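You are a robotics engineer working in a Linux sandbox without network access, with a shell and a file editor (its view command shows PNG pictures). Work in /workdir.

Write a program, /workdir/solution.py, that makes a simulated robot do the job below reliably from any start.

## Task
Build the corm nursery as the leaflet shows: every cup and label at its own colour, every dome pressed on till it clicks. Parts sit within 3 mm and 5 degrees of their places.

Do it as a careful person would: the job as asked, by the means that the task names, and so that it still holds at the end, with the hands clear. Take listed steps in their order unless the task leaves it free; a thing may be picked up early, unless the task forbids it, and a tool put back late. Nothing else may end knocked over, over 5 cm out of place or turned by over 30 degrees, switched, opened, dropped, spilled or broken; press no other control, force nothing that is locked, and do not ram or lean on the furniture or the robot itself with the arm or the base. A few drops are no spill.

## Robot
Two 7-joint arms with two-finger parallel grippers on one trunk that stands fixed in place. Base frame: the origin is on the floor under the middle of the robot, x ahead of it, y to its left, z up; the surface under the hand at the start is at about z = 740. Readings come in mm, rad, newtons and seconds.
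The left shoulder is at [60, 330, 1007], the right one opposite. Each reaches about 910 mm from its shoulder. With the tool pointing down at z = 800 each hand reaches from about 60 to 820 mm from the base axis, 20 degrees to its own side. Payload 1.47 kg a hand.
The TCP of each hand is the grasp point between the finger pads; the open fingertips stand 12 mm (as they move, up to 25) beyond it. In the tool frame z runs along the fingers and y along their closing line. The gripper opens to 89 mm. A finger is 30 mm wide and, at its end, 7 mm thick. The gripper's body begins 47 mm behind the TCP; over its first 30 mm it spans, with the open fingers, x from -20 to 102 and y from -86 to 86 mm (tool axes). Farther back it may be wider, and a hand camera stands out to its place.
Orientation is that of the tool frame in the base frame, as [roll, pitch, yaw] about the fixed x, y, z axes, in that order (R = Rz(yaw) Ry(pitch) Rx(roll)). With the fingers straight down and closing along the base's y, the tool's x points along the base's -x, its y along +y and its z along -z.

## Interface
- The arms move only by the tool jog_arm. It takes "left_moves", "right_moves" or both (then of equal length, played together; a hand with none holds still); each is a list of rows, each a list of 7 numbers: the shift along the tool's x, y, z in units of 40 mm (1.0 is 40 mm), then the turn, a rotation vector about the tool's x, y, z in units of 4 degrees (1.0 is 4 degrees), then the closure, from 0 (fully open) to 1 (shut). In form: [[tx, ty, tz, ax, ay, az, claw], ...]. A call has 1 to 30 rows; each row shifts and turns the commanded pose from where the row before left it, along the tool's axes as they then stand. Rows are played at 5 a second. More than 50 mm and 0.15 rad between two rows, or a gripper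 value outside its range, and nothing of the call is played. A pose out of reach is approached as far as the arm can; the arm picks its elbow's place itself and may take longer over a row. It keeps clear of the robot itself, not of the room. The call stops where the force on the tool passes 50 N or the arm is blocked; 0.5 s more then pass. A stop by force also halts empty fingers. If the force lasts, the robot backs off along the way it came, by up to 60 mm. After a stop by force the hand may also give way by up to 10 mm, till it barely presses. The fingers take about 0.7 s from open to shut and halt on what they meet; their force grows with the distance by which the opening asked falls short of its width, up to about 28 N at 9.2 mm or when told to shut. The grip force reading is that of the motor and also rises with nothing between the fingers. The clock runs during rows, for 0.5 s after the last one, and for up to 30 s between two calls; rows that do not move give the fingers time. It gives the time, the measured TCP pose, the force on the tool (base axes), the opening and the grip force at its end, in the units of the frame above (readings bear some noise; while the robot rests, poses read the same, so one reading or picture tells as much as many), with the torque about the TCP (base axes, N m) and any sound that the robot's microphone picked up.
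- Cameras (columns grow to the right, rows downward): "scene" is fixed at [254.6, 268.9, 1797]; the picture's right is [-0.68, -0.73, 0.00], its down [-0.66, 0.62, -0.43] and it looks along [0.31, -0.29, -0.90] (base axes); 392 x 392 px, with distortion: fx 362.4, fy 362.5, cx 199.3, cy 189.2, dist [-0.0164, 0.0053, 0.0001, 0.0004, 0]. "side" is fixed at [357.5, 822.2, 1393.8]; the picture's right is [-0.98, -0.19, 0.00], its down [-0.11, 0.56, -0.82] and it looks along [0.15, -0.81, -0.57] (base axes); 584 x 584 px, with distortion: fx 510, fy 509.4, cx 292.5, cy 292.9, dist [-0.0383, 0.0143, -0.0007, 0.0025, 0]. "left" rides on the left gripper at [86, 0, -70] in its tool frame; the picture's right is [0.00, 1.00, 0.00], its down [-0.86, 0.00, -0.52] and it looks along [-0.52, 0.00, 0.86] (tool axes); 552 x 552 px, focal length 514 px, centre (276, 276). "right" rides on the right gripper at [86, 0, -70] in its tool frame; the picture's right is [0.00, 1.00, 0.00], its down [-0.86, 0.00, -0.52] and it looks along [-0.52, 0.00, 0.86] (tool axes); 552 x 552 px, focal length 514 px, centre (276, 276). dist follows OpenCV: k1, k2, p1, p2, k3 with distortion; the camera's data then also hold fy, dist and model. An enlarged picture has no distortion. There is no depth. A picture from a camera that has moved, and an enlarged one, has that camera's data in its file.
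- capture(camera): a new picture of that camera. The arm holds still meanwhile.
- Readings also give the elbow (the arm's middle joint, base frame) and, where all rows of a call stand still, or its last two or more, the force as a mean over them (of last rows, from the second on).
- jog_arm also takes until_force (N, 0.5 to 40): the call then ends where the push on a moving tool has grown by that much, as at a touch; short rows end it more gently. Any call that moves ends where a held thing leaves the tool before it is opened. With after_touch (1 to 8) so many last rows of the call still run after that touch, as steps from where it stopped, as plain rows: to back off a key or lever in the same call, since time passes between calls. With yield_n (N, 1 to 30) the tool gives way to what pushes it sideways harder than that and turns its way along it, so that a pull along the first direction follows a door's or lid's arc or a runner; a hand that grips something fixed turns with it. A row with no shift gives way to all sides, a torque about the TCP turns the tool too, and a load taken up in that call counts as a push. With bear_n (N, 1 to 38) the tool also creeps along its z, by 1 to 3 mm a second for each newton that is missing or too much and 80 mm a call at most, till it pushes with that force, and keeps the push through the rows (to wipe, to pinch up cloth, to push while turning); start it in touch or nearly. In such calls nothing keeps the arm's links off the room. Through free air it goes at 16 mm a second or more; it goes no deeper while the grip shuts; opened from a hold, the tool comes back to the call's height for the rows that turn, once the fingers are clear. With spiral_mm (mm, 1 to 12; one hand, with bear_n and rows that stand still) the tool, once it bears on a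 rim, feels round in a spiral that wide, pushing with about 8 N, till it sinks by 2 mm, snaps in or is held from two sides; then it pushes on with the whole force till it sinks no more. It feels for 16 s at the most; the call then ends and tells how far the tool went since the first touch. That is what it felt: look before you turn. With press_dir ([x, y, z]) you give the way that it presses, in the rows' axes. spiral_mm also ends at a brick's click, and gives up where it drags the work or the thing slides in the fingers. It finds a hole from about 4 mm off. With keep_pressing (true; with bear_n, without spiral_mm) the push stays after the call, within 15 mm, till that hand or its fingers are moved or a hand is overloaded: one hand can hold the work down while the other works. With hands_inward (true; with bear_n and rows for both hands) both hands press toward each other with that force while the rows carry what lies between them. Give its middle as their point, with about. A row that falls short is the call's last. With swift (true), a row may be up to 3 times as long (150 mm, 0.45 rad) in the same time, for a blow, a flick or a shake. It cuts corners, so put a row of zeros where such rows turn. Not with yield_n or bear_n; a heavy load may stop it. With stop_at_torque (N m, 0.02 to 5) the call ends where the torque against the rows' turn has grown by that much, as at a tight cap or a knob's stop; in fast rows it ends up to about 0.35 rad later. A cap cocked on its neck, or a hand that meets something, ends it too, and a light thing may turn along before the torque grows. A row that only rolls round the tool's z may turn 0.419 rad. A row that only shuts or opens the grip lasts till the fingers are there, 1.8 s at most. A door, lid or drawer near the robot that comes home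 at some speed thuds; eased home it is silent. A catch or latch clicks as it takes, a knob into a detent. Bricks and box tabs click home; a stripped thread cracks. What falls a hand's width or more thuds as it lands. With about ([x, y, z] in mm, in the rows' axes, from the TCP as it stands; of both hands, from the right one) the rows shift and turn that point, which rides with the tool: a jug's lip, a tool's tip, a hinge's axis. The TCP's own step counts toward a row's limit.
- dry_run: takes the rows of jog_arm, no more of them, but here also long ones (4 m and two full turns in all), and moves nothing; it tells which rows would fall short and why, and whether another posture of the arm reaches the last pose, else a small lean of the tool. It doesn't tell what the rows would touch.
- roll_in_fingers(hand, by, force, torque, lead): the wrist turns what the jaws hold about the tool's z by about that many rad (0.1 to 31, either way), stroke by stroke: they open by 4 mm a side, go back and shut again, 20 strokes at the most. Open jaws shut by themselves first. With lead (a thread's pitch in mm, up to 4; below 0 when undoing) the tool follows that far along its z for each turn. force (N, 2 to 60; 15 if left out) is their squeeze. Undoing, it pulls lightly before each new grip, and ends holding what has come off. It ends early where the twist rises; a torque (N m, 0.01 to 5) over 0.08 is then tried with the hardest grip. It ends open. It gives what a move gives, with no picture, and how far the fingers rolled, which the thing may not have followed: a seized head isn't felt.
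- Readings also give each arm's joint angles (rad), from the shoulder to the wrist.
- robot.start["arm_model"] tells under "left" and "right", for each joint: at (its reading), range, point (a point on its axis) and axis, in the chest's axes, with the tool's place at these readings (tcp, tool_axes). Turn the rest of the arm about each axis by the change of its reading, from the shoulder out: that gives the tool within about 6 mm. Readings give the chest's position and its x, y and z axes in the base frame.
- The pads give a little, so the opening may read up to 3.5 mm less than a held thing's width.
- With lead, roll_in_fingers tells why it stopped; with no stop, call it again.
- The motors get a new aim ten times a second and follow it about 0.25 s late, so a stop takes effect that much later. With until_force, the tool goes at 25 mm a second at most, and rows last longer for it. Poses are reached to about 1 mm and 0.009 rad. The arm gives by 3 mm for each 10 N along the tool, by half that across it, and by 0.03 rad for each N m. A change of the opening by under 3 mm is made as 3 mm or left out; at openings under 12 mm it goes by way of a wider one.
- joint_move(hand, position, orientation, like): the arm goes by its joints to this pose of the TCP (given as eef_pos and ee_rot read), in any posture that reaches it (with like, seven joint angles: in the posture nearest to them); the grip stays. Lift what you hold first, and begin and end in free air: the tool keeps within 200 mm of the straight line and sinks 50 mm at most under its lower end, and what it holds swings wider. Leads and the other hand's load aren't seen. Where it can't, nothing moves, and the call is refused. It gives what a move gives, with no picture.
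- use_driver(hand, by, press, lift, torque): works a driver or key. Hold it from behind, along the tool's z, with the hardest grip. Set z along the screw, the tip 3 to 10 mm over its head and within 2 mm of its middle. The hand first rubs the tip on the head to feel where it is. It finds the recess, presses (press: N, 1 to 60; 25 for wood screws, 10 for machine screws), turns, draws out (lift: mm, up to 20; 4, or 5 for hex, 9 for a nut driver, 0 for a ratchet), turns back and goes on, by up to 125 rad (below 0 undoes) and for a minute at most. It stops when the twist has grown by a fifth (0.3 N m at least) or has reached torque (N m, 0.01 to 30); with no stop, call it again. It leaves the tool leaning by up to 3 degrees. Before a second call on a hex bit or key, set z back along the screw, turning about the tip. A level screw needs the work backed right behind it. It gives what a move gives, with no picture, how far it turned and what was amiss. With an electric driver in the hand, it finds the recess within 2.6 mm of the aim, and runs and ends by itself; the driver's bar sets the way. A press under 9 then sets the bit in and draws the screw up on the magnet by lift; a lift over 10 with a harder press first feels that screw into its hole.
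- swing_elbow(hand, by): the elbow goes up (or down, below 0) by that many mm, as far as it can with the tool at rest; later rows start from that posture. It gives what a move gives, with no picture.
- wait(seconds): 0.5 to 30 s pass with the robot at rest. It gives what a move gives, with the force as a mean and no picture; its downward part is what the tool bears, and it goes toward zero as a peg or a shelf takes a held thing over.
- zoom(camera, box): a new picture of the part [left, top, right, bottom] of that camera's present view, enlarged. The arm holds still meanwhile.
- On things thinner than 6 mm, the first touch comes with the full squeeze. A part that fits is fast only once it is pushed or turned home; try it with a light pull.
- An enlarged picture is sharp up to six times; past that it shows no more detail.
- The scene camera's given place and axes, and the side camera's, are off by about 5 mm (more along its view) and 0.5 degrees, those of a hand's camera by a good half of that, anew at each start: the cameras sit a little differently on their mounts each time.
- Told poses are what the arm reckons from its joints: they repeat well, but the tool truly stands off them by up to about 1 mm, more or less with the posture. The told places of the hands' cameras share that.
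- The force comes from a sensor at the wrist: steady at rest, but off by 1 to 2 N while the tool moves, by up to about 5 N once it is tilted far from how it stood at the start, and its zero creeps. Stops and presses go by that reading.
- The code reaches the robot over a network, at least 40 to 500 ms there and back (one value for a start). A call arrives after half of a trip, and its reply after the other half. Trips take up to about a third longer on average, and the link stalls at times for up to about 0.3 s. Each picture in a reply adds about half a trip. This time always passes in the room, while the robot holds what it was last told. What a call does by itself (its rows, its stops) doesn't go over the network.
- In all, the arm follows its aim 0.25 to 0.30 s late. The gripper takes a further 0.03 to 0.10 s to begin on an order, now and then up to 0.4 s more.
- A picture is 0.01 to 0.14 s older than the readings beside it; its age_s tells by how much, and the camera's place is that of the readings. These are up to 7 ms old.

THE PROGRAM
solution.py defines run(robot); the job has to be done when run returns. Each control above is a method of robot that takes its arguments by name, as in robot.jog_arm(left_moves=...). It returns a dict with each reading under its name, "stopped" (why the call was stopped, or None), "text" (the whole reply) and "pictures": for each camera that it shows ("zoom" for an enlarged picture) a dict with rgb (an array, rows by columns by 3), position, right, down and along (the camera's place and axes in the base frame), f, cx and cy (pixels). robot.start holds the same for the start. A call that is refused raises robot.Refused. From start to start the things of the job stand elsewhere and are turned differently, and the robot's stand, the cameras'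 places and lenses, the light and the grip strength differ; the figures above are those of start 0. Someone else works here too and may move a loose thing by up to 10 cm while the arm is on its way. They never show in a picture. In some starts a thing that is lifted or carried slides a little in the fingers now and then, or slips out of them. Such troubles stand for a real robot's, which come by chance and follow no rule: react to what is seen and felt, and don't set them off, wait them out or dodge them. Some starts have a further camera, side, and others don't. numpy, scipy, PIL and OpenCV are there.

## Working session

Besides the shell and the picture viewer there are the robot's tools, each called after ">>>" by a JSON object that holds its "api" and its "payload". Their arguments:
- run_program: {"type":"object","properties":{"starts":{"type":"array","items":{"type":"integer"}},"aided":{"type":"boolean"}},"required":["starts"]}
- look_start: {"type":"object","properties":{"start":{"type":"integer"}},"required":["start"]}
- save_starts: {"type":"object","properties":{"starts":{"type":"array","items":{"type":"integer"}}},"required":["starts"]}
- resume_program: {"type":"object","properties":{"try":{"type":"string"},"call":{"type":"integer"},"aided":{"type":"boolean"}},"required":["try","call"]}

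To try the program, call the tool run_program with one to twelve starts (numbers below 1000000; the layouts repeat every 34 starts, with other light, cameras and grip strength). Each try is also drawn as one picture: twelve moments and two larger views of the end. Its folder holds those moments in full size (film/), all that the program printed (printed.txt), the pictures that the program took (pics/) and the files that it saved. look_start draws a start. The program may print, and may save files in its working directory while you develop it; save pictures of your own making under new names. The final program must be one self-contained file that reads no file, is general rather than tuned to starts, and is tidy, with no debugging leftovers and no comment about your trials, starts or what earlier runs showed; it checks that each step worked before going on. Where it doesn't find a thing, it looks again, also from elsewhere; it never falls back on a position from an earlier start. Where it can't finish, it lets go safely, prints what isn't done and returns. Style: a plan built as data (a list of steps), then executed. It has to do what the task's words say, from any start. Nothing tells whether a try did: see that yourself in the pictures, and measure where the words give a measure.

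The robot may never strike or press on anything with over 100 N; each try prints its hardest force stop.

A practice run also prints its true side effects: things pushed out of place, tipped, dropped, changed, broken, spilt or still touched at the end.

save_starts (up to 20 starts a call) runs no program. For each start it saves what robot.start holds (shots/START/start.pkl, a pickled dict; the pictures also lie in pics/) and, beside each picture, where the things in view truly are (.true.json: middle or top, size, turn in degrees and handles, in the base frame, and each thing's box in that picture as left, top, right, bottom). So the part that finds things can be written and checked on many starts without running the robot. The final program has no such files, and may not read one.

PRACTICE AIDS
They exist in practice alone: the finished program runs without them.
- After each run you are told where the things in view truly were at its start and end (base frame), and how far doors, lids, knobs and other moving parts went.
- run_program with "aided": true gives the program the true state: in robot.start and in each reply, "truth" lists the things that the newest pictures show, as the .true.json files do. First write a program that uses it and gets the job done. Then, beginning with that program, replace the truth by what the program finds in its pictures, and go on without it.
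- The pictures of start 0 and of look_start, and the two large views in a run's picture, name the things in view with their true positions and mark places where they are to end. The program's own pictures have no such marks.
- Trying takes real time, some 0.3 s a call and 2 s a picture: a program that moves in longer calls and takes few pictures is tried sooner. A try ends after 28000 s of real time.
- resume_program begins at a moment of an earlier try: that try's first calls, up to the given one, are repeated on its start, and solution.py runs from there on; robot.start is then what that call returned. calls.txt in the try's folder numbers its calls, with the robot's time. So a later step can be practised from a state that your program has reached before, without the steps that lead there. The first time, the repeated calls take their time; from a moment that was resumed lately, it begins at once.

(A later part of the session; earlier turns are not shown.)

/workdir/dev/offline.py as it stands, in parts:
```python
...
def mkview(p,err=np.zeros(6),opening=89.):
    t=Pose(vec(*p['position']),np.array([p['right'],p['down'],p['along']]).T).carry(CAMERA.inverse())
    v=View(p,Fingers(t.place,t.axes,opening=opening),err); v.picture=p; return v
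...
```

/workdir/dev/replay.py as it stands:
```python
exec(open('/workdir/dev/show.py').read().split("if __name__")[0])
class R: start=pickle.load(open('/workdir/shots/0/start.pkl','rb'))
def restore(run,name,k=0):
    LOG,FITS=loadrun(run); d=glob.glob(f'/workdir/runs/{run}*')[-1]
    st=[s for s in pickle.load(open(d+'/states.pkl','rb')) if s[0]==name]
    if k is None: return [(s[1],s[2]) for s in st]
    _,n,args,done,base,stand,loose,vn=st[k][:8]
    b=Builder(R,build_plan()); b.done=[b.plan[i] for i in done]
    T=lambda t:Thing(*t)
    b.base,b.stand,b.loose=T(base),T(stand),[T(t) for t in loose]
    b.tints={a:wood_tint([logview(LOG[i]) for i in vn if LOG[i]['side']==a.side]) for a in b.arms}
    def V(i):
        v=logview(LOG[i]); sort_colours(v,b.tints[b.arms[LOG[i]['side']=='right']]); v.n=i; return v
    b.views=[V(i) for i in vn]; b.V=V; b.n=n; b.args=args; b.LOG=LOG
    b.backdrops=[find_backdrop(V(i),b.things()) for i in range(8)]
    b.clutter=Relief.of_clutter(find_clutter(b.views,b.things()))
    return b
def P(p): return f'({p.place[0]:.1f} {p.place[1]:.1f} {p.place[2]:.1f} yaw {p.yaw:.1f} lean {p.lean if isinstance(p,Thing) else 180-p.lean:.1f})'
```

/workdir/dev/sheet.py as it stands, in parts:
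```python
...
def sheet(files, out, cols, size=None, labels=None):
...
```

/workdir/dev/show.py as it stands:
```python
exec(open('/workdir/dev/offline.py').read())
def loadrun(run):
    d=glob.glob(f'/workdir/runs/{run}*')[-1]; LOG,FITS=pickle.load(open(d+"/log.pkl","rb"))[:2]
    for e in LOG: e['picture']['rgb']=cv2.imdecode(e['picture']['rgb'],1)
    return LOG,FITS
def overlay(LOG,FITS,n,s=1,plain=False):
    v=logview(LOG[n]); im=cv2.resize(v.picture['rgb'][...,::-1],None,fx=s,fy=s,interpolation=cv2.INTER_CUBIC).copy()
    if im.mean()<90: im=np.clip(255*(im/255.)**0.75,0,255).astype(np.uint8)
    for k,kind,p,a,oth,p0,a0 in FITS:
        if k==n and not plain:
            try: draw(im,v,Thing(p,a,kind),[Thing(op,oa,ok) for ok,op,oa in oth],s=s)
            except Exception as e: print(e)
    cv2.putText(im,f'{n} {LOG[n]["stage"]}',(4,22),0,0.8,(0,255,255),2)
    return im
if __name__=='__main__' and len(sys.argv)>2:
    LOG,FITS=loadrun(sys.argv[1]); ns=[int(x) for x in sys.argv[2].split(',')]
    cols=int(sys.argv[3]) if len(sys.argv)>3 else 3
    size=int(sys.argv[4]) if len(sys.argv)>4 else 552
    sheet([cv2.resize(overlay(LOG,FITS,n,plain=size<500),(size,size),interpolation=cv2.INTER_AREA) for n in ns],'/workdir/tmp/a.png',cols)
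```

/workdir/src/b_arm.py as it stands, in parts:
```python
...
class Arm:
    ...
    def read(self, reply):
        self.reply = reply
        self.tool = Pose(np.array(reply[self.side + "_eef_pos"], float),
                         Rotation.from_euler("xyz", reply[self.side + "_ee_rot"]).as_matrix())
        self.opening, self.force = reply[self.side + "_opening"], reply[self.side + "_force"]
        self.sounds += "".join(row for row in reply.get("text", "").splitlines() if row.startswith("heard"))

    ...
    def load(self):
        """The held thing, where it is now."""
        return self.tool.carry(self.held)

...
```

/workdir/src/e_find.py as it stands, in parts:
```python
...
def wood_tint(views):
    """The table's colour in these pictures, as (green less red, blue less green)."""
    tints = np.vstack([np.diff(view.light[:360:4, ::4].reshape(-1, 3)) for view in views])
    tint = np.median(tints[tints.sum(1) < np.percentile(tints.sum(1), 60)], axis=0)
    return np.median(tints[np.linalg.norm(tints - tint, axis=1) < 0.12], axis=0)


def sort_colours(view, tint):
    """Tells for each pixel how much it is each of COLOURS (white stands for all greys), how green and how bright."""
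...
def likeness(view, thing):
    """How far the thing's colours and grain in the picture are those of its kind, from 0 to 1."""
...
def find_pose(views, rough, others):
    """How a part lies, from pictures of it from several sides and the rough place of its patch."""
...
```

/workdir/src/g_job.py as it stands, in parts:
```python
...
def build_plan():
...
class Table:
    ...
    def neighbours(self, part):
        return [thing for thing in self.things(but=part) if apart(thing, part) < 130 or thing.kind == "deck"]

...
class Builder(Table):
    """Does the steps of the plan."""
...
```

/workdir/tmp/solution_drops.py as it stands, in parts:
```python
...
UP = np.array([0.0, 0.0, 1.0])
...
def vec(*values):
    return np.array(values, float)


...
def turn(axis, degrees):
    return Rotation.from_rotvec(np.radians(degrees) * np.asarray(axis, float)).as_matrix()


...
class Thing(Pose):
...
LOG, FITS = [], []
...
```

View /workdir/tmp/a.png

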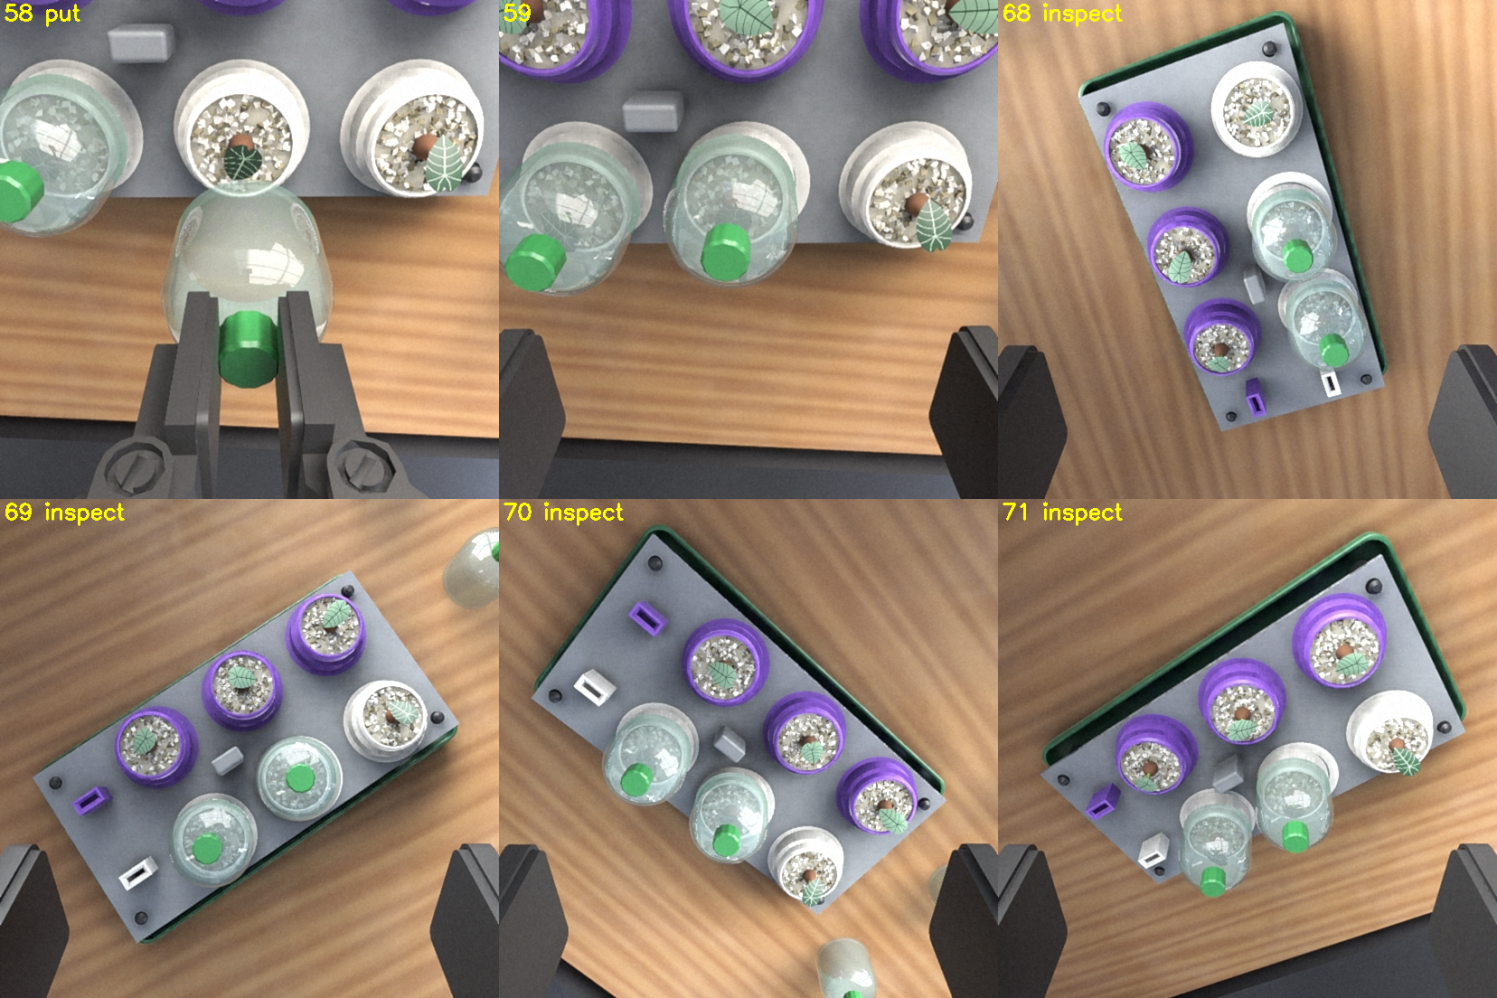

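```bash
cd /workdir; for r in 021_start55 025_start64 025_start65 025_start68 025_start70 025_start71 025_start67; do echo "== $r"; grep -A12 "bear10" runs/$r/dbg.txt | awk '/bear21/{f=1; print; next} f&&/fit v[0-9]* dome/{print; f=0}' | sed 's/ op .*//' | cut -c1-130 | paste - - | sed 's/  */ /g; s/10r bear21//; s/yaw [-0-9.]* //g'; done
cat > solution.py <<'E'
def run(robot):
    def say(tag, r):
        print(tag, r['t'], r['right_eef_pos'], r['right_force'], r['right_torque'], r['right_opening'], [l for l in r['text'].splitlines() if l.startswith('heard')], r['stopped'])
    print(robot.start['text'][-900:])
    say('start', robot.start)
    for i in range(3):
        say('wait', robot.wait(seconds=2))
    r = robot.capture(camera='right')
    print([(t['name'], t['centre'], t['tilt']) for t in r['truth'] if 'cup' in t['name'] or 'dome' in t['name']])
    say('up', robot.jog_arm(right_moves=[[0,0,-0.05,0,0,0,1.0]]*3+[[0,0,0,0,0,0,1.0]]*3))
    say('open', robot.jog_arm(right_moves=[[0,0,0,0,0,0,0.62]]*4))
    say('wait', robot.wait(seconds=2))
    r = robot.capture(camera='right')
    print([(t['name'], t['centre'], t['tilt']) for t in r['truth'] if 'cup' in t['name'] or 'dome' in t['name']])
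E
```

```text
== 021_start55
 t753  (519.5 57.7 863.0 lean 0.4) off [1.2 1.5 5.2] F [-5.5, -4.1, 20.4]	 fit v72 dome (517.7 56.8 794.5 lean 0.4) d [-0. -0.2 0.5] r [-0.3 0.2 -0. ] m 0.69
 t790  (517.9 -11.7 862.1 lean 0.3) off [1.1 0.9 5.1] F [-7.0, -4.6, 20.0]	 fit v75 dome (516.5 -12.4 794.1 lean 0.3) d [ 0.1 -0.2 0.1] r [-0.3 0.1 -0. ] m 0.67
 t826  (518.3 -81.5 862.5 lean 0.5) off [1.5 1.1 5.2] F [-5.7, -2.7, 20.8]	 fit v78 dome (516.1 -81.8 794.2 lean 0.2) d [0.3 0.1 0.2] r [-0.2 0.1 -0. ] m 0.74
 t862  (591.5 58.7 862.7 lean 0.4) off [2.2 1.1 5.3] F [-5.1, -5.0, 21.9]	 fit v81 dome (590.0 57.7 793.9 lean 0.5) d [ 0.1 0.1 -0.1] r [ 0. -0.5 -0. ] m 0.80
 t911  (591.7 -14.1 863.1 lean 0.3) off [ 2.2 -2.2 4.5] F [-4.5, 2.1, 20.6]	 fit v84 dome (590.5 -13.9 793.8 lean 0.6) d [ 0.4 -0.2 -0.2] r [-0. -0.6 0. ] m 0.79
== 025_start64
 t608  (486.3 47.6 863.1 lean 0.2) off [0.8 1.7 4.8] F [-5.7, -3.4, 20.5]	
== 025_start65
 t700  (422.3 162.0 863.2 lean 1.3) off [0.1 1.7 4.9] F [-7.2, -7.5, 21.7]	 fit v56 dome (421.7 161.3 793.8 lean 0.2) d [-0.2 0.2 -0.2] r [ 0.2 -0.1 -0. ] m 0.74
 t741  (431.0 93.3 864.2 lean 0.4) off [0.8 1. 5.1] F [-6.2, -5.1, 21.1]	 fit v59 dome (427.5 93.5 794.0 lean 0.5) d [ 0. 0.3 -0. ] r [-0.4 -0.3 -0. ] m 0.27
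== 025_start68
 t956  (446.4 -26.1 863.4 lean 0.5) off [1.2 1.5 4.1] F [-6.2, -3.1, 20.6]	 fit v87 dome (444.9 -27.1 794.7 lean 0.0) d [ 0.3 -0.2 0.7] r [-0. 0. 0.] m 0.73
 t994  (375.3 -21.6 862.5 lean 0.7) off [1.1 1.6 4.5] F [-5.7, -5.1, 20.9]	 fit v90 dome (374.5 -22.5 794.7 lean 0.1) d [0.5 0.2 0.7] r [-0. 0.1 -0. ] m 0.67
 t1033  (305.6 -17.1 862.8 lean 0.0) off [0.3 1.3 4.3] F [-4.6, -4.2, 20.3]	 fit v93 dome (304.7 -18.7 794.4 lean 0.2) d [0.1 0. 0.4] r [-0.2 0.1 -0. ] m 0.73
 t1071  (442.5 -97.2 863.1 lean 0.9) off [2.1 1.3 3.6] F [-5.9, -4.6, 20.8]	 fit v96 dome (438.7 -99.3 794.7 lean 0.1) d [0.2 0. 0.7] r [ 0.1 0. -0. ] m 0.78
 t1107  (372.4 -93.5 863.2 lean 0.3) off [1.8 1.2 4.1] F [-4.2, -3.5, 20.7]	 fit v99 dome (371.1 -94.1 794.5 lean 0.0) d [0.4 0.2 0.5] r [-0. -0. -0.] m 0.79
 t1156  (302.1 -92.8 862.2 lean 0.7) off [ 0.6 -2.1 4.2] F [-4.0, 4.4, 19.4]	 fit v102 dome (301.1 -92.6 794.8 lean 0.3) d [ 0.3 -0.4 0.8] r [ 0.3 -0.1 0. ] m 0.83
== 025_start70
 t864  (377.4 -131.4 863.2 lean 0.6) off [0.7 0.7 6.1] F [-5.6, -5.1, 20.8]	 fit v85 dome (374.9 -133.1 794.1 lean 0.2) d [0.3 0.4 0.1] r [ 0.1 -0.1 0. ] m 0.68
 t914  (447.6 -138.2 862.8 lean 0.6) off [1.4 1. 4.9] F [-6.1, -3.6, 20.6]	 fit v88 dome (443.8 -139.6 794.2 lean 0.1) d [-0. -0.1 0.2] r [-0. -0.1 0. ] m 0.79
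 t950  (516.9 -144.7 863.0 lean 0.9) off [2.4 1.2 4.7] F [-6.4, -4.6, 21.1]	 fit v91 dome (515.3 -145.2 794.7 lean 0.1) d [ 0.4 -0. 0.7] r [-0. 0.1 0. ] m 0.76
 t984  (383.3 -59.6 862.4 lean 0.1) off [1.5 1.4 5.1] F [-4.9, -3.4, 20.1]	 fit v94 dome (383.0 -60.1 794.0 lean 0.2) d [-0.1 0. -0. ] r [-0.1 -0.2 0. ] m 0.72
 t1029  (452.8 -69.0 862.4 lean 0.8) off [ 1.3 -1.5 4.7] F [-4.1, 5.2, 20.8]	 fit v97 dome (451.8 -68.5 794.3 lean 0.2) d [0.1 0.1 0.3] r [ 0.1 -0.2 -0. ] m 0.76
 t1076  (520.9 -72.3 865.6 lean 14.7) off [1.2 1.5 4.9] F [-5.6, -4.5, 20.2]	 fit v100 dome (522.6 -76.1 793.8 lean 0.7) d [ 0.1 -0.2 -0.2] r [-0.7 -0.4 -0. ] m 0.24
== 025_start71
 t647  (395.2 43.8 862.2 lean 0.3) off [1. 1.8 4. ] F [-5.0, -4.2, 20.0]	 fit v59 dome (392.9 43.4 794.3 lean 0.3) d [ 0.1 -0.2 0.3] r [-0. 0.3 -0. ] m 0.73
 t684  (391.3 -25.6 862.0 lean 0.4) off [-0.2 1.3 4.4] F [-5.3, -4.4, 19.9]	 fit v62 dome (389.1 -26.4 794.3 lean 0.1) d [-0.1 -0.1 0.3] r [-0.1 0.1 0. ] m 0.69
 t722  (385.8 -94.8 862.3 lean 0.0) off [1.1 0.6 4.6] F [-5.1, -4.3, 20.0]	 fit v65 dome (384.4 -95.4 794.3 lean 0.1) d [ 0.3 -0.1 0.3] r [ 0.1 -0. -0. ] m 0.78
 t758  (465.9 41.4 862.4 lean 0.4) off [1.4 1.7 3.9] F [-4.3, -5.0, 21.5]	 fit v68 dome (464.8 40.7 793.7 lean 0.1) d [-0.4 -0. -0.3] r [ 0.1 -0.1 0. ] m 0.61
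 t806  (462.7 -28.8 862.6 lean 0.2) off [2. 1.1 5. ] F [-6.3, -5.1, 20.7]	 fit v71 dome (460.5 -29.5 793.6 lean 0.2) d [-0.2 0.1 -0.4] r [ 0. -0.2 0. ] m 0.57
 t843  (455.6 -98.4 866.1 lean 15.0) off [1.7 1.3 5.3] F [-6.2, -5.1, 20.6]	 fit v74 dome (455.4 -100.7 793.4 lean 0.7) d [ 0.1 0.1 -0.6] r [ 0. -0.7 0. ] m 0.61
== 025_start67
 t600  (517.3 0.8 862.4 lean 0.2) off [1.2 1.3 5.2] F [-6.2, -3.7, 21.0]	 fit v55 dome (514.4 -0.9 793.8 lean 0.3) d [ 0. -0.1 -0.2] r [ 0.1 -0.3 -0. ] m 0.67
 t634  (516.9 -68.7 862.3 lean 0.4) off [1.4 0.8 4.7] F [-4.1, -2.3, 19.9]	 fit v58 dome (516.2 -69.0 793.5 lean 0.3) d [ 0.1 0.1 -0.5] r [ 0.2 -0.3 -0. ] m 0.73
 t669  (518.8 -138.2 863.4 lean 0.3) off [1.9 0.5 5. ] F [-5.4, -3.1, 20.8]	 fit v61 dome (517.1 -138.8 794.0 lean 0.1) d [-0.2 -0.1 0. ] r [-0.1 -0.1 -0. ] m 0.75
 t703  (589.4 3.5 863.1 lean 0.6) off [2.2 0.6 4.7] F [-5.0, -4.2, 20.7]	 fit v64 dome (587.8 2.5 794.1 lean 0.4) d [ 0.4 -0. 0.1] r [ 0. -0.4 0. ] m 0.77
 t737  (589.9 -66.9 862.2 lean 0.1) off [1.1 0.8 4.8] F [-5.2, -3.3, 21.4]	 fit v67 dome (588.7 -67.4 793.9 lean 0.3) d [ 0.4 0.1 -0.1] r [ 0. -0.3 -0. ] m 0.80
 t772  (591.2 -136.8 862.6 lean 0.4) off [1.6 0.2 4.3] F [-4.9, -3.3, 20.5]	 fit v70 dome (589.5 -137.3 794.0 lean 0.2) d [ 0.1 -0.1 0. ] r [-0.1 -0.2 0. ] m 0.68
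```

>>> {"api": "resume_program", "payload": {"try": "025_start64", "call": 287, "aided": true}}

```text
start 64: the program ran to its end; ended at 624 s after 8 calls; force stops 0; side effects: none; picture: runs/026_start64/film.png
truly, at the start (base frame, mm): nursery base middle [522.0, -3.0, 750.0], turned -89.0 degrees; deck leg middle [383.0, -79.0, 760.0], turned -38.0 degrees; deck leg middle [574.0, -191.0, 760.0], turned 23.0 degrees; deck leg middle [429.0, -300.0, 760.0], turned -180.0 degrees; deck leg middle [754.0, -256.0, 760.0], turned -79.0 degrees; cup deck middle [713.0, -11.0, 754.0], turned -93.0 degrees; white corm cup middle [366.0, 164.0, 776.0], turned 2.0 degrees; white corm cup middle [642.0, 298.0, 776.0], turned 129.0 degrees; white corm cup middle [745.0, 178.0, 776.0], turned -175.0 degrees; white name label middle [458.0, 362.0, 787.0], turned -67.0 degrees; purple corm cup middle [426.0, 246.0, 776.0], turned 8.0 degrees; purple corm cup middle [664.0, 181.0, 776.0], turned -119.0 degrees; purple corm cup middle [731.0, 308.0, 776.0], turned 140.0 degrees; purple name label middle [513.0, 386.0, 787.0], turned -67.0 degrees; clear dome middle [377.0, -219.0, 767.0], turned 133.0 degrees; clear dome middle [496.0, -222.0, 767.0], turned 72.0 degrees
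truly, at the end (base frame, mm): nursery base middle [522.0, -3.0, 750.0], turned -89.0 degrees; deck leg middle [465.0, 116.0, 766.0], turned -8.0 degrees; deck leg middle [579.0, -123.0, 766.0], turned 35.0 degrees; deck leg middle [471.0, -126.0, 766.0], turned -169.0 degrees; deck leg middle [572.0, 119.0, 766.0], turned -51.0 degrees; cup deck middle [522.0, -4.0, 791.0], turned -88.0 degrees; white corm cup middle [486.0, -25.0, 789.0], turned 58.0 degrees; white corm cup middle [484.0, 46.0, 789.0], turned 78.0 degrees; white corm cup middle [489.0, -94.0, 789.0], turned -145.0 degrees; white name label middle [458.0, 362.0, 787.0], turned -67.0 degrees; purple corm cup middle [561.0, -93.0, 789.0], turned -31.0 degrees; purple corm cup middle [559.0, -24.0, 789.0], turned 174.0 degrees; purple corm cup middle [556.0, 47.0, 789.0], turned 169.0 degrees; purple name label middle [513.0, 386.0, 787.0], turned -67.0 degrees; clear dome middle [377.0, -219.0, 767.0], turned 133.0 degrees; clear dome middle [496.0, -222.0, 767.0], turned 72.0 degrees
t: 608.0
left_eef_pos: [519.8, 620.3, 1110.4]
left_ee_rot: [-3.142, 0.0, 0.354]
left_force: [0.0, -0.7, 0.1]
left_mean force: [0.11, -0.78, 0.1]
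left_torque: [0.11, 0.0, 0.0]
left_opening: 88.7
left_finger_force: 0.1
left_joint angles: [-0.545, 0.264, -0.023, 1.299, 0.007, 1.581, -0.213]
left_elbow: [167.9, 397.0, 1275.9]
right_eef_pos: [486.4, 47.8, 863.1]
right_ee_rot: [3.14, -0.003, 0.201]
right_force: [-5.7, -3.4, 20.5]
right_mean force: [-5.14, -3.28, 19.2]
right_torque: [-0.08, 0.03, -0.04]
right_opening: 15.6
right_finger_force: 28.3
right_joint angles: [0.492, 0.452, 0.271, 1.765, -0.148, 0.942, 0.621]
right_elbow: [206.0, -235.9, 1248.0]
right joints allow a turn about the tool's z of: [2.618, -4.189]
chest position: [-0.4, -0.2, 1007.0]
chest axes: [[1.0, 0.0, 0.0005], [0.0, 1.0, 0.0001], [-0.0005, -0.0001, 1.0]]
heard: snap
start 608.0 [486.4, 47.8, 863.1] [-5.7, -3.4, 20.5] [-0.08, 0.03, -0.04] 15.6 ['heard: snap'] None
wait 610.7 [486.3, 48.2, 863.1] [-5.5, -3.1, 20.8] [-0.1, 0.02, -0.02] 15.6 [] None
wait 613.4 [486.2, 48.4, 863.1] [-5.2, -2.8, 20.4] [-0.08, 0.06, -0.01] 15.6 [] None
wait 616.2 [486.1, 48.5, 863.0] [-5.1, -2.5, 20.4] [-0.1, 0.07, 0.0] 15.6 [] None
[('cup deck', [523.0, -2.0, 791.0], 0), ('white corm cup', [488.0, -22.0, 789.0], 0), ('white corm cup', [486.0, 48.0, 789.0], 1), ('white corm cup', [489.0, -93.0, 789.0], 0), ('purple corm cup', [562.0, -91.0, 789.0], 0), ('purple corm cup', [560.0, -21.0, 789.0], 0), ('purple corm cup', [559.0, 49.0, 789.0], 0), ('clear dome', [377.0, -219.0, 767.0], 0), ('clear dome', [496.0, -222.0, 767.0], 0)]
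up 618.6 [486.0, 48.1, 863.1] [-3.5, -0.2, 11.8] [0.02, -0.04, 0.02] 15.6 [] None
open 620.8 [485.8, 47.9, 863.3] [-0.1, 0.5, 0.5] [-0.07, -0.02, 0.02] 33.6 [] None
wait 623.5 [485.8, 47.9, 863.3] [0.1, 0.5, 0.5] [-0.06, 0.01, 0.01] 33.6 [] None
[('cup deck', [522.0, -4.0, 791.0], 0), ('white corm cup', [486.0, -25.0, 789.0], 0), ('white corm cup', [484.0, 46.0, 789.0], 0), ('white corm cup', [489.0, -94.0, 789.0], 0), ('purple corm cup', [561.0, -93.0, 789.0], 0), ('purple corm cup', [559.0, -24.0, 789.0], 0), ('purple corm cup', [556.0, 47.0, 789.0], 0), ('clear dome', [377.0, -219.0, 767.0], 0), ('clear dome', [496.0, -222.0, 767.0], 0)]
```

```bash
cd /workdir && grep -n " 77[0-9]\.[0-9] s" runs/025_start67/calls.txt; grep -n " 103[0-9]\.[0-9] s" runs/025_start66/calls.txt
cat > solution.py <<'E'
def run(robot):
    def go(tag, rows, **o):
        r = robot.jog_arm(right_moves=rows, **o)
        h = [l for l in r['text'].splitlines() if l.startswith('heard')]
        if h or tag[1] < 2: print(tag, r['t'], r['right_eef_pos'], r['right_force'], r['right_opening'], h, (r['stopped'] or '')[:60])
        return r
    def truth():
        r = robot.capture(camera='scene')
        print([(t['name'][:6], t['centre'], t['tilt'], t['yaw']) for t in r['truth'] if 'cup' in t['name'] or 'dome' in t['name']])
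    Z = [0]*6
    truth()
    go(('open', 0), [Z+[0.62]]*3)
    go(('up', 0), [[0,0,-0.75,0,0,0,0.62]]+[Z+[0.62]]*2)
    go(('shut', 0), [Z+[1.0]]*3)
    for i in range(80):
        r = go(('tap', i), [[0,0,0.05,0,0,0,1.0]]*10, until_force=4.0)
        go(('back', i), [[0,0,-0.15,0,0,0,1.0]]+[Z+[1.0]])
    truth()
E
```

```text
383:383 771.5 s jog_arm
384:384 773.9 s jog_arm
385:385 775.4 s jog_arm
386:386 777.3 s jog_arm
387:387 777.4 s capture
388:388 779.5 s jog_arm
445:445 1031.5 s jog_arm
446:446 1034.4 s jog_arm
447:447 1037.1 s jog_arm
448:448 1038.8 s jog_arm
```

>>> {"api": "resume_program", "payload": {"try": "025_start67", "call": 383, "aided": true}}

```text
start 67: the program ran to its end; ended at 1004 s after 165 calls; force stops 0; side effects: none; picture: runs/027_start67/film.png
truly, at the start (base frame, mm): nursery base middle [551.0, -46.0, 750.0], turned -90.0 degrees; deck leg middle [364.0, -237.0, 760.0], turned 155.0 degrees; deck leg middle [469.0, -243.0, 760.0], turned 66.0 degrees; deck leg middle [355.0, -132.0, 760.0], turned 88.0 degrees; deck leg middle [579.0, -297.0, 760.0], turned -121.0 degrees; cup deck middle [720.0, -46.0, 754.0], turned -92.0 degrees; white corm cup middle [387.0, 142.0, 776.0], turned -97.0 degrees; white corm cup middle [561.0, 223.0, 776.0], turned 143.0 degrees; white corm cup middle [756.0, 150.0, 776.0], turned 8.0 degrees; white name label middle [521.0, 363.0, 787.0], turned -92.0 degrees; purple corm cup middle [339.0, 249.0, 776.0], turned -67.0 degrees; purple corm cup middle [645.0, 157.0, 776.0], turned -1.0 degrees; purple corm cup middle [751.0, 278.0, 776.0], turned 151.0 degrees; purple name label middle [581.0, 361.0, 787.0], turned -92.0 degrees; clear dome middle [522.0,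 -246.0, 767.0], turned 91.0 degrees; clear dome middle [599.0, -240.0, 767.0], turned 80.0 degrees
truly, at the end (base frame, mm): nursery base middle [551.0, -49.0, 750.0], turned -89.0 degrees; deck leg middle [607.0, -169.0, 766.0], turned 169.0 degrees; deck leg middle [495.0, 71.0, 766.0], turned 97.0 degrees; deck leg middle [498.0, -171.0, 766.0], turned 80.0 degrees; deck leg middle [603.0, 73.0, 766.0], turned -168.0 degrees; cup deck middle [551.0, -49.0, 791.0], turned -89.0 degrees; white corm cup middle [515.0, -70.0, 789.0], turned -30.0 degrees; white corm cup middle [447.0, 10.0, 771.0], turned 93.0 degrees; white corm cup middle [202.0, -53.0, 765.0], turned 162.0 degrees; white name label middle [521.0, 363.0, 787.0], turned -92.0 degrees; purple corm cup middle [588.0, -138.0, 789.0], turned -123.0 degrees; purple corm cup middle [587.0, -69.0, 789.0], turned -31.0 degrees; purple corm cup middle [787.0, 230.0, 766.0], turned -176.0 degrees; purple name label middle [581.0, 361.0, 787.0], turned -92.0 degrees; clear dome middle [587.0, -69.0, 822.0], turned 90.0 degrees; clear dome middle [796.0, 799.0, 767.0], turned -162.0 degrees
[('cup de', [552.0, -48.0, 791.0], 0, -89.0), ('white ', [517.0, -68.0, 789.0], 0, -79.0), ('white ', [516.0, 1.0, 789.0], 0, 80.0), ('white ', [518.0, -139.0, 789.0], 0, -122.0), ('purple', [591.0, -137.0, 789.0], 1, -126.0), ('purple', [589.0, -67.0, 789.0], 0, -30.0), ('purple', [588.0, 3.0, 789.0], 0, -162.0), ('clear ', [590.0, -67.0, 822.0], 0, 92.0), ('clear ', [588.0, 3.0, 822.0], 0, 80.0)]
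('open', 0) 774.0 [590.4, -137.0, 862.8] [0.5, -0.3, 1.4] 33.6 [] 
('up', 0) 775.2 [589.6, -137.4, 878.7] [0.3, -0.2, 1.1] 33.6 [] 
('shut', 0) 776.9 [589.6, -137.4, 878.7] [0.3, 0.0, 1.2] 0.0 [] 
('tap', 0) 778.7 [589.7, -137.4, 873.5] [0.3, -0.4, 2.1] 0.0 [] stopped in row 6 (right hand): the force on the tool changed
('back', 0) 779.8 [589.4, -137.6, 879.5] [0.5, -0.2, 1.1] 0.0 [] 
('tap', 1) 781.6 [589.7, -137.5, 873.5] [-0.2, -0.4, 2.1] 0.0 [] stopped in row 6 (right hand): the force on the tool changed
('back', 1) 782.6 [588.8, -137.6, 879.3] [0.4, 0.0, 1.2] 0.0 [] 
('tap', 70) 977.6 [588.9, -137.1, 873.4] [0.8, -0.1, 1.8] 0.0 ['heard: pop, thud, thud'] stopped in row 5 (right hand): the force on the tool changed
[('cup de', [551.0, -49.0, 791.0], 0, -89.0), ('white ', [515.0, -70.0, 789.0], 0, -30.0), ('white ', [447.0, 10.0, 771.0], 100, 93.0), ('white ', [202.0, -53.0, 765.0], 90, 162.0), ('purple', [588.0, -138.0, 789.0], 0, -123.0), ('purple', [587.0, -69.0, 789.0], 0, -31.0), ('purple', [787.0, 230.0, 766.0], 74, -176.0), ('clear ', [587.0, -69.0, 822.0], 0, 90.0), ('clear ', [796.0, 799.0, 767.0], 131, -162.0)]
```

```bash
cd /workdir && cat > dev/probe_head.py <<'E'
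class Bang(Exception): pass
Z = [0]*6
class P:
    def __init__(s, robot): s.robot = robot; s.claw = 1.0
    def go(s, tag, rows, say=False, **o):
        r = s.robot.jog_arm(right_moves=[[x/40, y/40, z/40, 0, 0, 0, s.claw] for x, y, z in rows], **o); s.r = r
        h = [l for l in r['text'].splitlines() if l.startswith('heard')]
        if h or say: print(tag, r['t'], r['right_eef_pos'], r['right_force'], r['right_opening'], h, (r['stopped'] or '')[:60])
        if any('pop' in x or 'thud' in x for x in h): raise Bang
        return r
    def z(s, tag, zs, say=False, **o): return s.go(tag, [(0, 0, z) for z in zs], say, **o)
    def truth(s):
        r = s.robot.capture(camera='scene')
        print([(t['name'][:6], t['centre'], t['tilt'], t['yaw']) for t in r['truth'] if 'cup' in t['name']])
def run(robot):
    p = P(robot)
    try: test(p)
    except Bang: pass
    print('end', p.r['t'])
E
cat dev/probe_head.py - > solution.py <<'E'
def test(p):
    p.z('ease', [-5, -5, 0, 0], True)
    for i in range(50):
        p.z(('load', i), [5, 5, 0, -5, -5, 0] * 5, i % 25 == 0)
    p.truth()
    p.claw = 0.62; p.z('open', [0]*3, True)
    p.z('up', [-20, 0, 0], True)
    p.claw = 1.0; p.z('shut', [0]*3)
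    p.z('find', [2]*10, True, until_force=3.0)
    p.z('back', [-4, 0, 0], True)
    for i in range(60):
        p.z(('tap', i), [4, 4, 0, -4, -4, 0] * 5, i % 25 == 0)
    p.truth()
E
```

```text
(no output)
```

>>> {"api": "resume_program", "payload": {"try": "025_start67", "call": 383, "aided": true}}

```text
start 67: the program ran to its end; ended at 1154 s after 63 calls; force stops 0; side effects: none; picture: runs/028_start67/film.png
truly, at the start (base frame, mm): nursery base middle [551.0, -46.0, 750.0], turned -90.0 degrees; deck leg middle [364.0, -237.0, 760.0], turned 155.0 degrees; deck leg middle [469.0, -243.0, 760.0], turned 66.0 degrees; deck leg middle [355.0, -132.0, 760.0], turned 88.0 degrees; deck leg middle [579.0, -297.0, 760.0], turned -121.0 degrees; cup deck middle [720.0, -46.0, 754.0], turned -92.0 degrees; white corm cup middle [387.0, 142.0, 776.0], turned -97.0 degrees; white corm cup middle [561.0, 223.0, 776.0], turned 143.0 degrees; white corm cup middle [756.0, 150.0, 776.0], turned 8.0 degrees; white name label middle [521.0, 363.0, 787.0], turned -92.0 degrees; purple corm cup middle [339.0, 249.0, 776.0], turned -67.0 degrees; purple corm cup middle [645.0, 157.0, 776.0], turned -1.0 degrees; purple corm cup middle [751.0, 278.0, 776.0], turned 151.0 degrees; purple name label middle [581.0, 361.0, 787.0], turned -92.0 degrees; clear dome middle [522.0, -246.0, 767.0], turned 91.0 degrees; clear dome middle [599.0, -240.0, 767.0], turned 80.0 degrees
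truly, at the end (base frame, mm): nursery base middle [552.0, -48.0, 750.0], turned -89.0 degrees; deck leg middle [609.0, -168.0, 766.0], turned 171.0 degrees; deck leg middle [496.0, 72.0, 766.0], turned 101.0 degrees; deck leg middle [501.0, -170.0, 766.0], turned 91.0 degrees; deck leg middle [604.0, 74.0, 766.0], turned -167.0 degrees; cup deck middle [553.0, -48.0, 791.0], turned -89.0 degrees; white corm cup middle [527.0, -78.0, 803.0], turned -125.0 degrees; white corm cup middle [515.0, 1.0, 790.0], turned 76.0 degrees; white corm cup middle [518.0, -138.0, 789.0], turned -78.0 degrees; white name label middle [521.0, 363.0, 787.0], turned -92.0 degrees; purple corm cup middle [591.0, -136.0, 789.0], turned -122.0 degrees; purple corm cup middle [588.0, -66.0, 792.0], turned -53.0 degrees; purple corm cup middle [586.0, 2.0, 791.0], turned 171.0 degrees; purple name label middle [581.0, 361.0, 787.0], turned -92.0 degrees; clear dome middle [585.0, -64.0, 824.0], turned 69.0 degrees; clear dome middle [584.0, 2.0, 823.0], turned 53.0 degrees
ease 773.0 [590.0, -137.3, 862.6] [-0.6, -0.5, 7.2] 16.0 [] 
('load', 0) 779.6 [590.2, -137.3, 862.3] [-0.1, -0.9, 6.1] 16.0 [] 
('load', 25) 946.1 [590.2, -136.6, 862.2] [1.5, -0.4, 5.5] 15.7 [] 
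[('cup de', [553.0, -47.0, 791.0], 0, -89.0), ('white ', [519.0, -68.0, 789.0], 0, -78.0), ('white ', [517.0, 1.0, 789.0], 0, 80.0), ('white ', [520.0, -138.0, 789.0], 0, -122.0), ('purple', [590.0, -136.0, 789.0], 0, -123.0), ('purple', [591.0, -66.0, 789.0], 0, -30.0), ('purple', [589.0, 4.0, 789.0], 0, -162.0)]
open 1108.0 [590.5, -136.5, 862.6] [0.4, -0.4, 1.3] 33.6 [] 
up 1109.3 [589.1, -137.4, 878.7] [0.4, -0.2, 1.2] 33.6 [] 
find 1112.4 [589.4, -137.3, 873.3] [0.3, -0.7, 2.0] 0.0 [] stopped in row 5 (right hand): the force on the tool changed
back 1113.7 [589.2, -137.4, 877.2] [0.4, -0.4, 1.1] 0.0 [] 
('tap', 0) 1120.3 [588.8, -137.1, 877.1] [0.2, -0.6, 1.2] 0.0 [] 
('tap', 5) 1153.6 [589.5, -137.1, 877.5] [0.5, -0.4, 1.3] 0.0 ['heard: pop, thud'] 
end 1153.6
```

```bash
cd /workdir && cat >> dev/probe_head.py <<'E'
import numpy as np
from scipy.spatial.transform import Rotation
def steady(p, contact):
    robot = p.robot
    R = Rotation.from_euler('x', -45, degrees=True).as_matrix() @ np.diag([1., -1, -1])
    at = np.array(contact) + (0, 12.2, 22.1)
    def say(t, r): print(t, r['t'], r['left_eef_pos'], r['left_force'], r['left_joint angles'], [l[:150] for l in r['text'].splitlines() if l.startswith(('heard', 'left hand'))], (r['stopped'] or '')[:60])
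    robot.jog_arm(left_moves=[Z + [1.0]] * 3)
    say('over', robot.joint_move(hand='left', position=(at + (0, 100, 200)).tolist(), orientation=Rotation.from_matrix(R).as_euler('xyz').tolist(), like=[0, .3, 0, 1.5, 0, 1.2, 0]))
    row = lambda v: [*(np.array(v) @ R / 40).tolist(), 0, 0, 0, 1.0]
    say('near', robot.jog_arm(left_moves=[row((0, -10, -19))] * 10 + [row((0, 0, 0))] * 3))
    say('touch', robot.jog_arm(left_moves=[row((0, 0, -2))] * 10, until_force=2.5))
    say('bear', robot.jog_arm(left_moves=[row((0, 0, 0))] * 8, bear_n=4, keep_pressing=True, press_dir=(np.array([0, 0, -1.]) @ R).tolist()))
E
cat dev/probe_head.py - > solution.py <<'E'
def test(p):
    p.z('ease', [-5, -5, 0, 0], True)
    steady(p, (552, 79, 781))
    p.claw = 0.62; p.z('open', [0]*3, True)
    p.z('up', [-20, 0, 0], True)
    p.claw = 1.0; p.z('shut', [0]*3)
    p.z('find', [2]*10, True, until_force=3.0)
    p.z('back', [-4, 0, 0], True)
    for i in range(70):
        r = p.z(('tap', i), [4, 4, 0, -4, -4, 0] * 5)
        if i % 14 == 0: print(i, r['t'], r['left_eef_pos'], r['left_force'])
    p.truth()
E
```

```text
(no output)
```

>>> {"api": "resume_program", "payload": {"try": "025_start67", "call": 383, "aided": true}}

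```text
start 67: the program ran to its end; ended at 1258 s after 82 calls; force stops 0; side effects: cn deck is still touched; picture: runs/029_start67/film.png
truly, at the start (base frame, mm): nursery base middle [551.0, -46.0, 750.0], turned -90.0 degrees; deck leg middle [364.0, -237.0, 760.0], turned 155.0 degrees; deck leg middle [469.0, -243.0, 760.0], turned 66.0 degrees; deck leg middle [355.0, -132.0, 760.0], turned 88.0 degrees; deck leg middle [579.0, -297.0, 760.0], turned -121.0 degrees; cup deck middle [720.0, -46.0, 754.0], turned -92.0 degrees; white corm cup middle [387.0, 142.0, 776.0], turned -97.0 degrees; white corm cup middle [561.0, 223.0, 776.0], turned 143.0 degrees; white corm cup middle [756.0, 150.0, 776.0], turned 8.0 degrees; white name label middle [521.0, 363.0, 787.0], turned -92.0 degrees; purple corm cup middle [339.0, 249.0, 776.0], turned -67.0 degrees; purple corm cup middle [645.0, 157.0, 776.0], turned -1.0 degrees; purple corm cup middle [751.0, 278.0, 776.0], turned 151.0 degrees; purple name label middle [581.0, 361.0, 787.0], turned -92.0 degrees; clear dome middle [522.0, -246.0, 767.0], turned 91.0 degrees; clear dome middle [599.0, -240.0, 767.0], turned 80.0 degrees
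truly, at the end (base frame, mm): nursery base middle [552.0, -48.0, 750.0], turned -89.0 degrees; deck leg middle [607.0, -169.0, 766.0], turned 167.0 degrees; deck leg middle [496.0, 72.0, 766.0], turned 96.0 degrees; deck leg middle [499.0, -170.0, 766.0], turned 89.0 degrees; deck leg middle [604.0, 73.0, 766.0], turned -170.0 degrees; cup deck middle [553.0, -48.0, 791.0], turned -89.0 degrees; white corm cup middle [518.0, -68.0, 789.0], turned -79.0 degrees; white corm cup middle [516.0, 1.0, 789.0], turned 80.0 degrees; white corm cup middle [518.0, -139.0, 789.0], turned -122.0 degrees; white name label middle [521.0, 363.0, 787.0], turned -92.0 degrees; purple corm cup middle [589.0, -138.0, 789.0], turned -121.0 degrees; purple corm cup middle [590.0, -67.0, 789.0], turned -31.0 degrees; purple corm cup middle [589.0, 3.0, 789.0], turned -162.0 degrees; purple name label middle [581.0, 361.0, 787.0], turned -92.0 degrees; clear dome middle [590.0, -67.0, 821.0], turned 91.0 degrees; clear dome middle [589.0, 3.0, 821.0], turned 80.0 degrees
ease 773.0 [590.0, -137.3, 862.6] [-0.6, -0.5, 7.2] 16.0 [] 
over 776.6 [551.5, 190.3, 1003.2] [-0.6, 0.2, 0.7] [-0.635, 0.131, 0.635, 1.965, 0.768, 1.203, -0.34] [] 
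near 779.8 [551.7, 91.2, 812.6] [-0.3, -0.1, 0.6] [-0.4, 0.557, 0.691, 2.084, 0.812, 0.607, -0.494] [] 
touch 781.9 [551.4, 91.8, 801.8] [-0.1, 0.0, 0.9] [-0.394, 0.583, 0.686, 2.082, 0.813, 0.588, -0.511] [] stopped in row 8 (left hand): the force on the tool changed 
bear 784.2 [551.4, 91.7, 801.8] [-1.7, 0.7, 5.3] [-0.396, 0.585, 0.688, 2.08, 0.813, 0.588, -0.513] [] 
open 785.7 [589.8, -137.4, 862.5] [0.5, -0.3, 1.2] 33.6 [] 
up 786.9 [590.2, -137.6, 882.8] [0.2, -0.3, 1.2] 33.6 [] 
find 790.5 [590.3, -137.2, 873.3] [0.1, -0.4, 2.0] 0.0 [] stopped in row 7 (right hand): the force on the tool changed
back 791.8 [590.2, -137.4, 877.4] [0.4, -0.2, 1.3] 0.0 [] 
0 798.4 [551.4, 91.7, 801.8] [-0.7, -0.3, 4.1]
14 891.7 [551.5, 91.8, 801.8] [-0.3, -0.4, 4.3]
28 984.9 [551.6, 91.9, 801.8] [-0.4, -0.5, 4.3]
42 1078.2 [551.7, 92.0, 801.8] [-0.4, -0.5, 4.4]
56 1171.4 [551.8, 92.2, 801.8] [-0.4, -0.6, 4.5]
[('cup de', [553.0, -48.0, 791.0], 0, -89.0), ('white ', [518.0, -68.0, 789.0], 0, -79.0), ('white ', [516.0, 1.0, 789.0], 0, 80.0), ('white ', [518.0, -139.0, 789.0], 0, -122.0), ('purple', [589.0, -138.0, 789.0], 0, -121.0), ('purple', [590.0, -67.0, 789.0], 0, -31.0), ('purple', [589.0, 3.0, 789.0], 0, -162.0)]
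end 1258.0
```

```bash
cd /workdir && ls -la runs/025_start64 | head -20; ls runs/025_start64/pics | tail -4; grep -h "pose from" runs/025_start6[58]/dbg.txt | awk '{print $NF}' | sort -n | tail -3; free -m | head -2
cat > dev/t26.py <<'E'
exec(open('/workdir/dev/replay.py').read())
for run in ('025_start71','025_start69','025_start67'):
    b=restore(run,'choose_way',-1); LOG,FITS=loadrun(run)
    rows={}
    for n,kind,p,a,oth,p0,a0 in FITS:
        if kind in('dome','label') and LOG[n]['stage'] in ('inspect',''):
            rows.setdefault((kind,*p.round(1)),[]).append((n,Thing(p,a,kind,'white'),[Thing(op,oa,ok) for ok,op,oa in oth]))
    for k,v in rows.items():
        if k[0]=='dome': print(run[-2:],[int(x) for x in k[1:]],v[0][0],[round(float(likeness(b.V(n),t)),2) for n,t,o in v])
E
python3 dev/t26.py | awk 'NR<16 || /\[0\.[0-5]|, 0\.[0-5][0-9]*[],]/'
```

```text
total 1308
drwxr-xr-x  4 agent agent    4096 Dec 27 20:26 .
drwxr-xr-x 65 agent agent    4096 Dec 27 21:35 ..
-rw-r--r--  1 agent agent    7678 Jan  1  1970 calls.txt
-rw-r--r--  1 agent agent   39601 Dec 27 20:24 dbg.txt
drwxr-xr-x  2 agent agent    4096 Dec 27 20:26 film
-rw-r--r--  1 agent agent 1171125 Jan  1  1970 film.png
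drwxr-xr-x  2 agent agent    4096 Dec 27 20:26 pics
-rw-r--r--  1 agent agent      46 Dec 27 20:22 printed.txt
-rw-r--r--  1 agent agent   93041 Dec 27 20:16 solution.py
435_left.json
435_left.png
437_left.json
437_left.png
22s
24s
32s
               total        used        free      shared  buff/cache   available
Mem:            3984         276        3784          13          96        3708
71 [392, 43, 794] 59 [1.0]
71 [389, -26, 794] 62 [1.0]
71 [384, -95, 794] 65 [1.0]
71 [464, 40, 793] 68 [1.0]
71 [460, -29, 793] 71 [1.0]
71 [455, -100, 793] 74 [1.0]
71 [393, 43, 794] 81 [0.0, 0.0, 0.0, 0.0]
71 [388, -26, 794] 81 [1.0, 1.0, 1.0, 1.0]
71 [382, -95, 794] 81 [1.0, 1.0, 0.85, 1.0]
71 [463, 39, 794] 81 [1.0, 1.0, 0.71, 1.0]
71 [458, -29, 794] 81 [1.0, 1.0, 0.69, 1.0]
71 [455, -100, 794] 81 [1.0, 1.0, 0.9, 1.0]
71 [391, 42, 794] 85 [0.0, 0.0, 0.0, 0.0]
69 [573, 85, 794] 55 [1.0]
69 [574, 84, 794] 65 [1.0, 1.0, 1.0, 1.0]
```

```bash
cd /workdir && grep "^cup\|^base\|^\[array" runs/025_start64/dbg.txt | tail -2 | cut -c1-400; grep -n "fit v67+ deck" runs/025_start64/dbg.txt | head -1; cat > dev/t27.py <<'E'
exec(open('/workdir/dev/replay.py').read())
import resource,faulthandler; faulthandler.enable()
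fs=sorted(glob.glob('/workdir/runs/025_start64/pics/*_left.png'))[-4:]
views=[mkview(load(f)) for f in fs]
b=Builder(R,build_plan()); b.done=b.plan[:12]; del b.done[6]
b.base=Thing(vec(522.5,-4,740),turn(UP,-88.3),'base')
for v in views: sort_colours(v,wood_tint(views))
rough=Thing(vec(524,56,804),kind='cup',colour='white')
t=time.time(); f=find_pose(views,rough,b.neighbours(rough)); print(P(f),f.match,time.time()-t,resource.getrusage(0).ru_maxrss/1e3)
sheet([v.picture['rgb'][::2,::2,::-1].copy() for v in views],'/workdir/tmp/a.png',4)
E
python3 dev/t27.py; cat /sys/fs/cgroup/memory.events 2>/dev/null; cat /sys/fs/cgroup/memory.peak 2>/dev/null; dmesg 2>/dev/null | tail -5
```

```text
base 522,-3 0.79; stand 484,374 0.84; deck 712,-11 0.90; cupp 664,181 0.84; cupp 731,307 0.84; cupp 426,247 0.82; cupw 642,297 0.81; cupw 366,164 0.79; cupw 744,177 0.79; leg 430,-301 0.73; leg 383,-78 0.72; dome 643,-350 0.67; leg 575,-189 0.65; dome 377,-219 0.63; dome 337,-319 0.61; leg 753,-255 0.60; dome 496,-222 0.56; dome 645,-266 0.54; dome 702,-193 0.52; labelw 457,362 0.94; labelp 512,38
base 523,-4 0.89; stand 484,375 0.84; dome 439,295 0.73; dome 338,-319 0.66; dome 377,-218 0.60; dome 646,-267 0.58; dome 702,-194 0.57; labelw 457,362 0.95; labelp 512,387 0.65
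(521.5 60.8 784.1 yaw 168.5 lean 8.1) 0.5410447761194029 20.84803032875061 301.428
```

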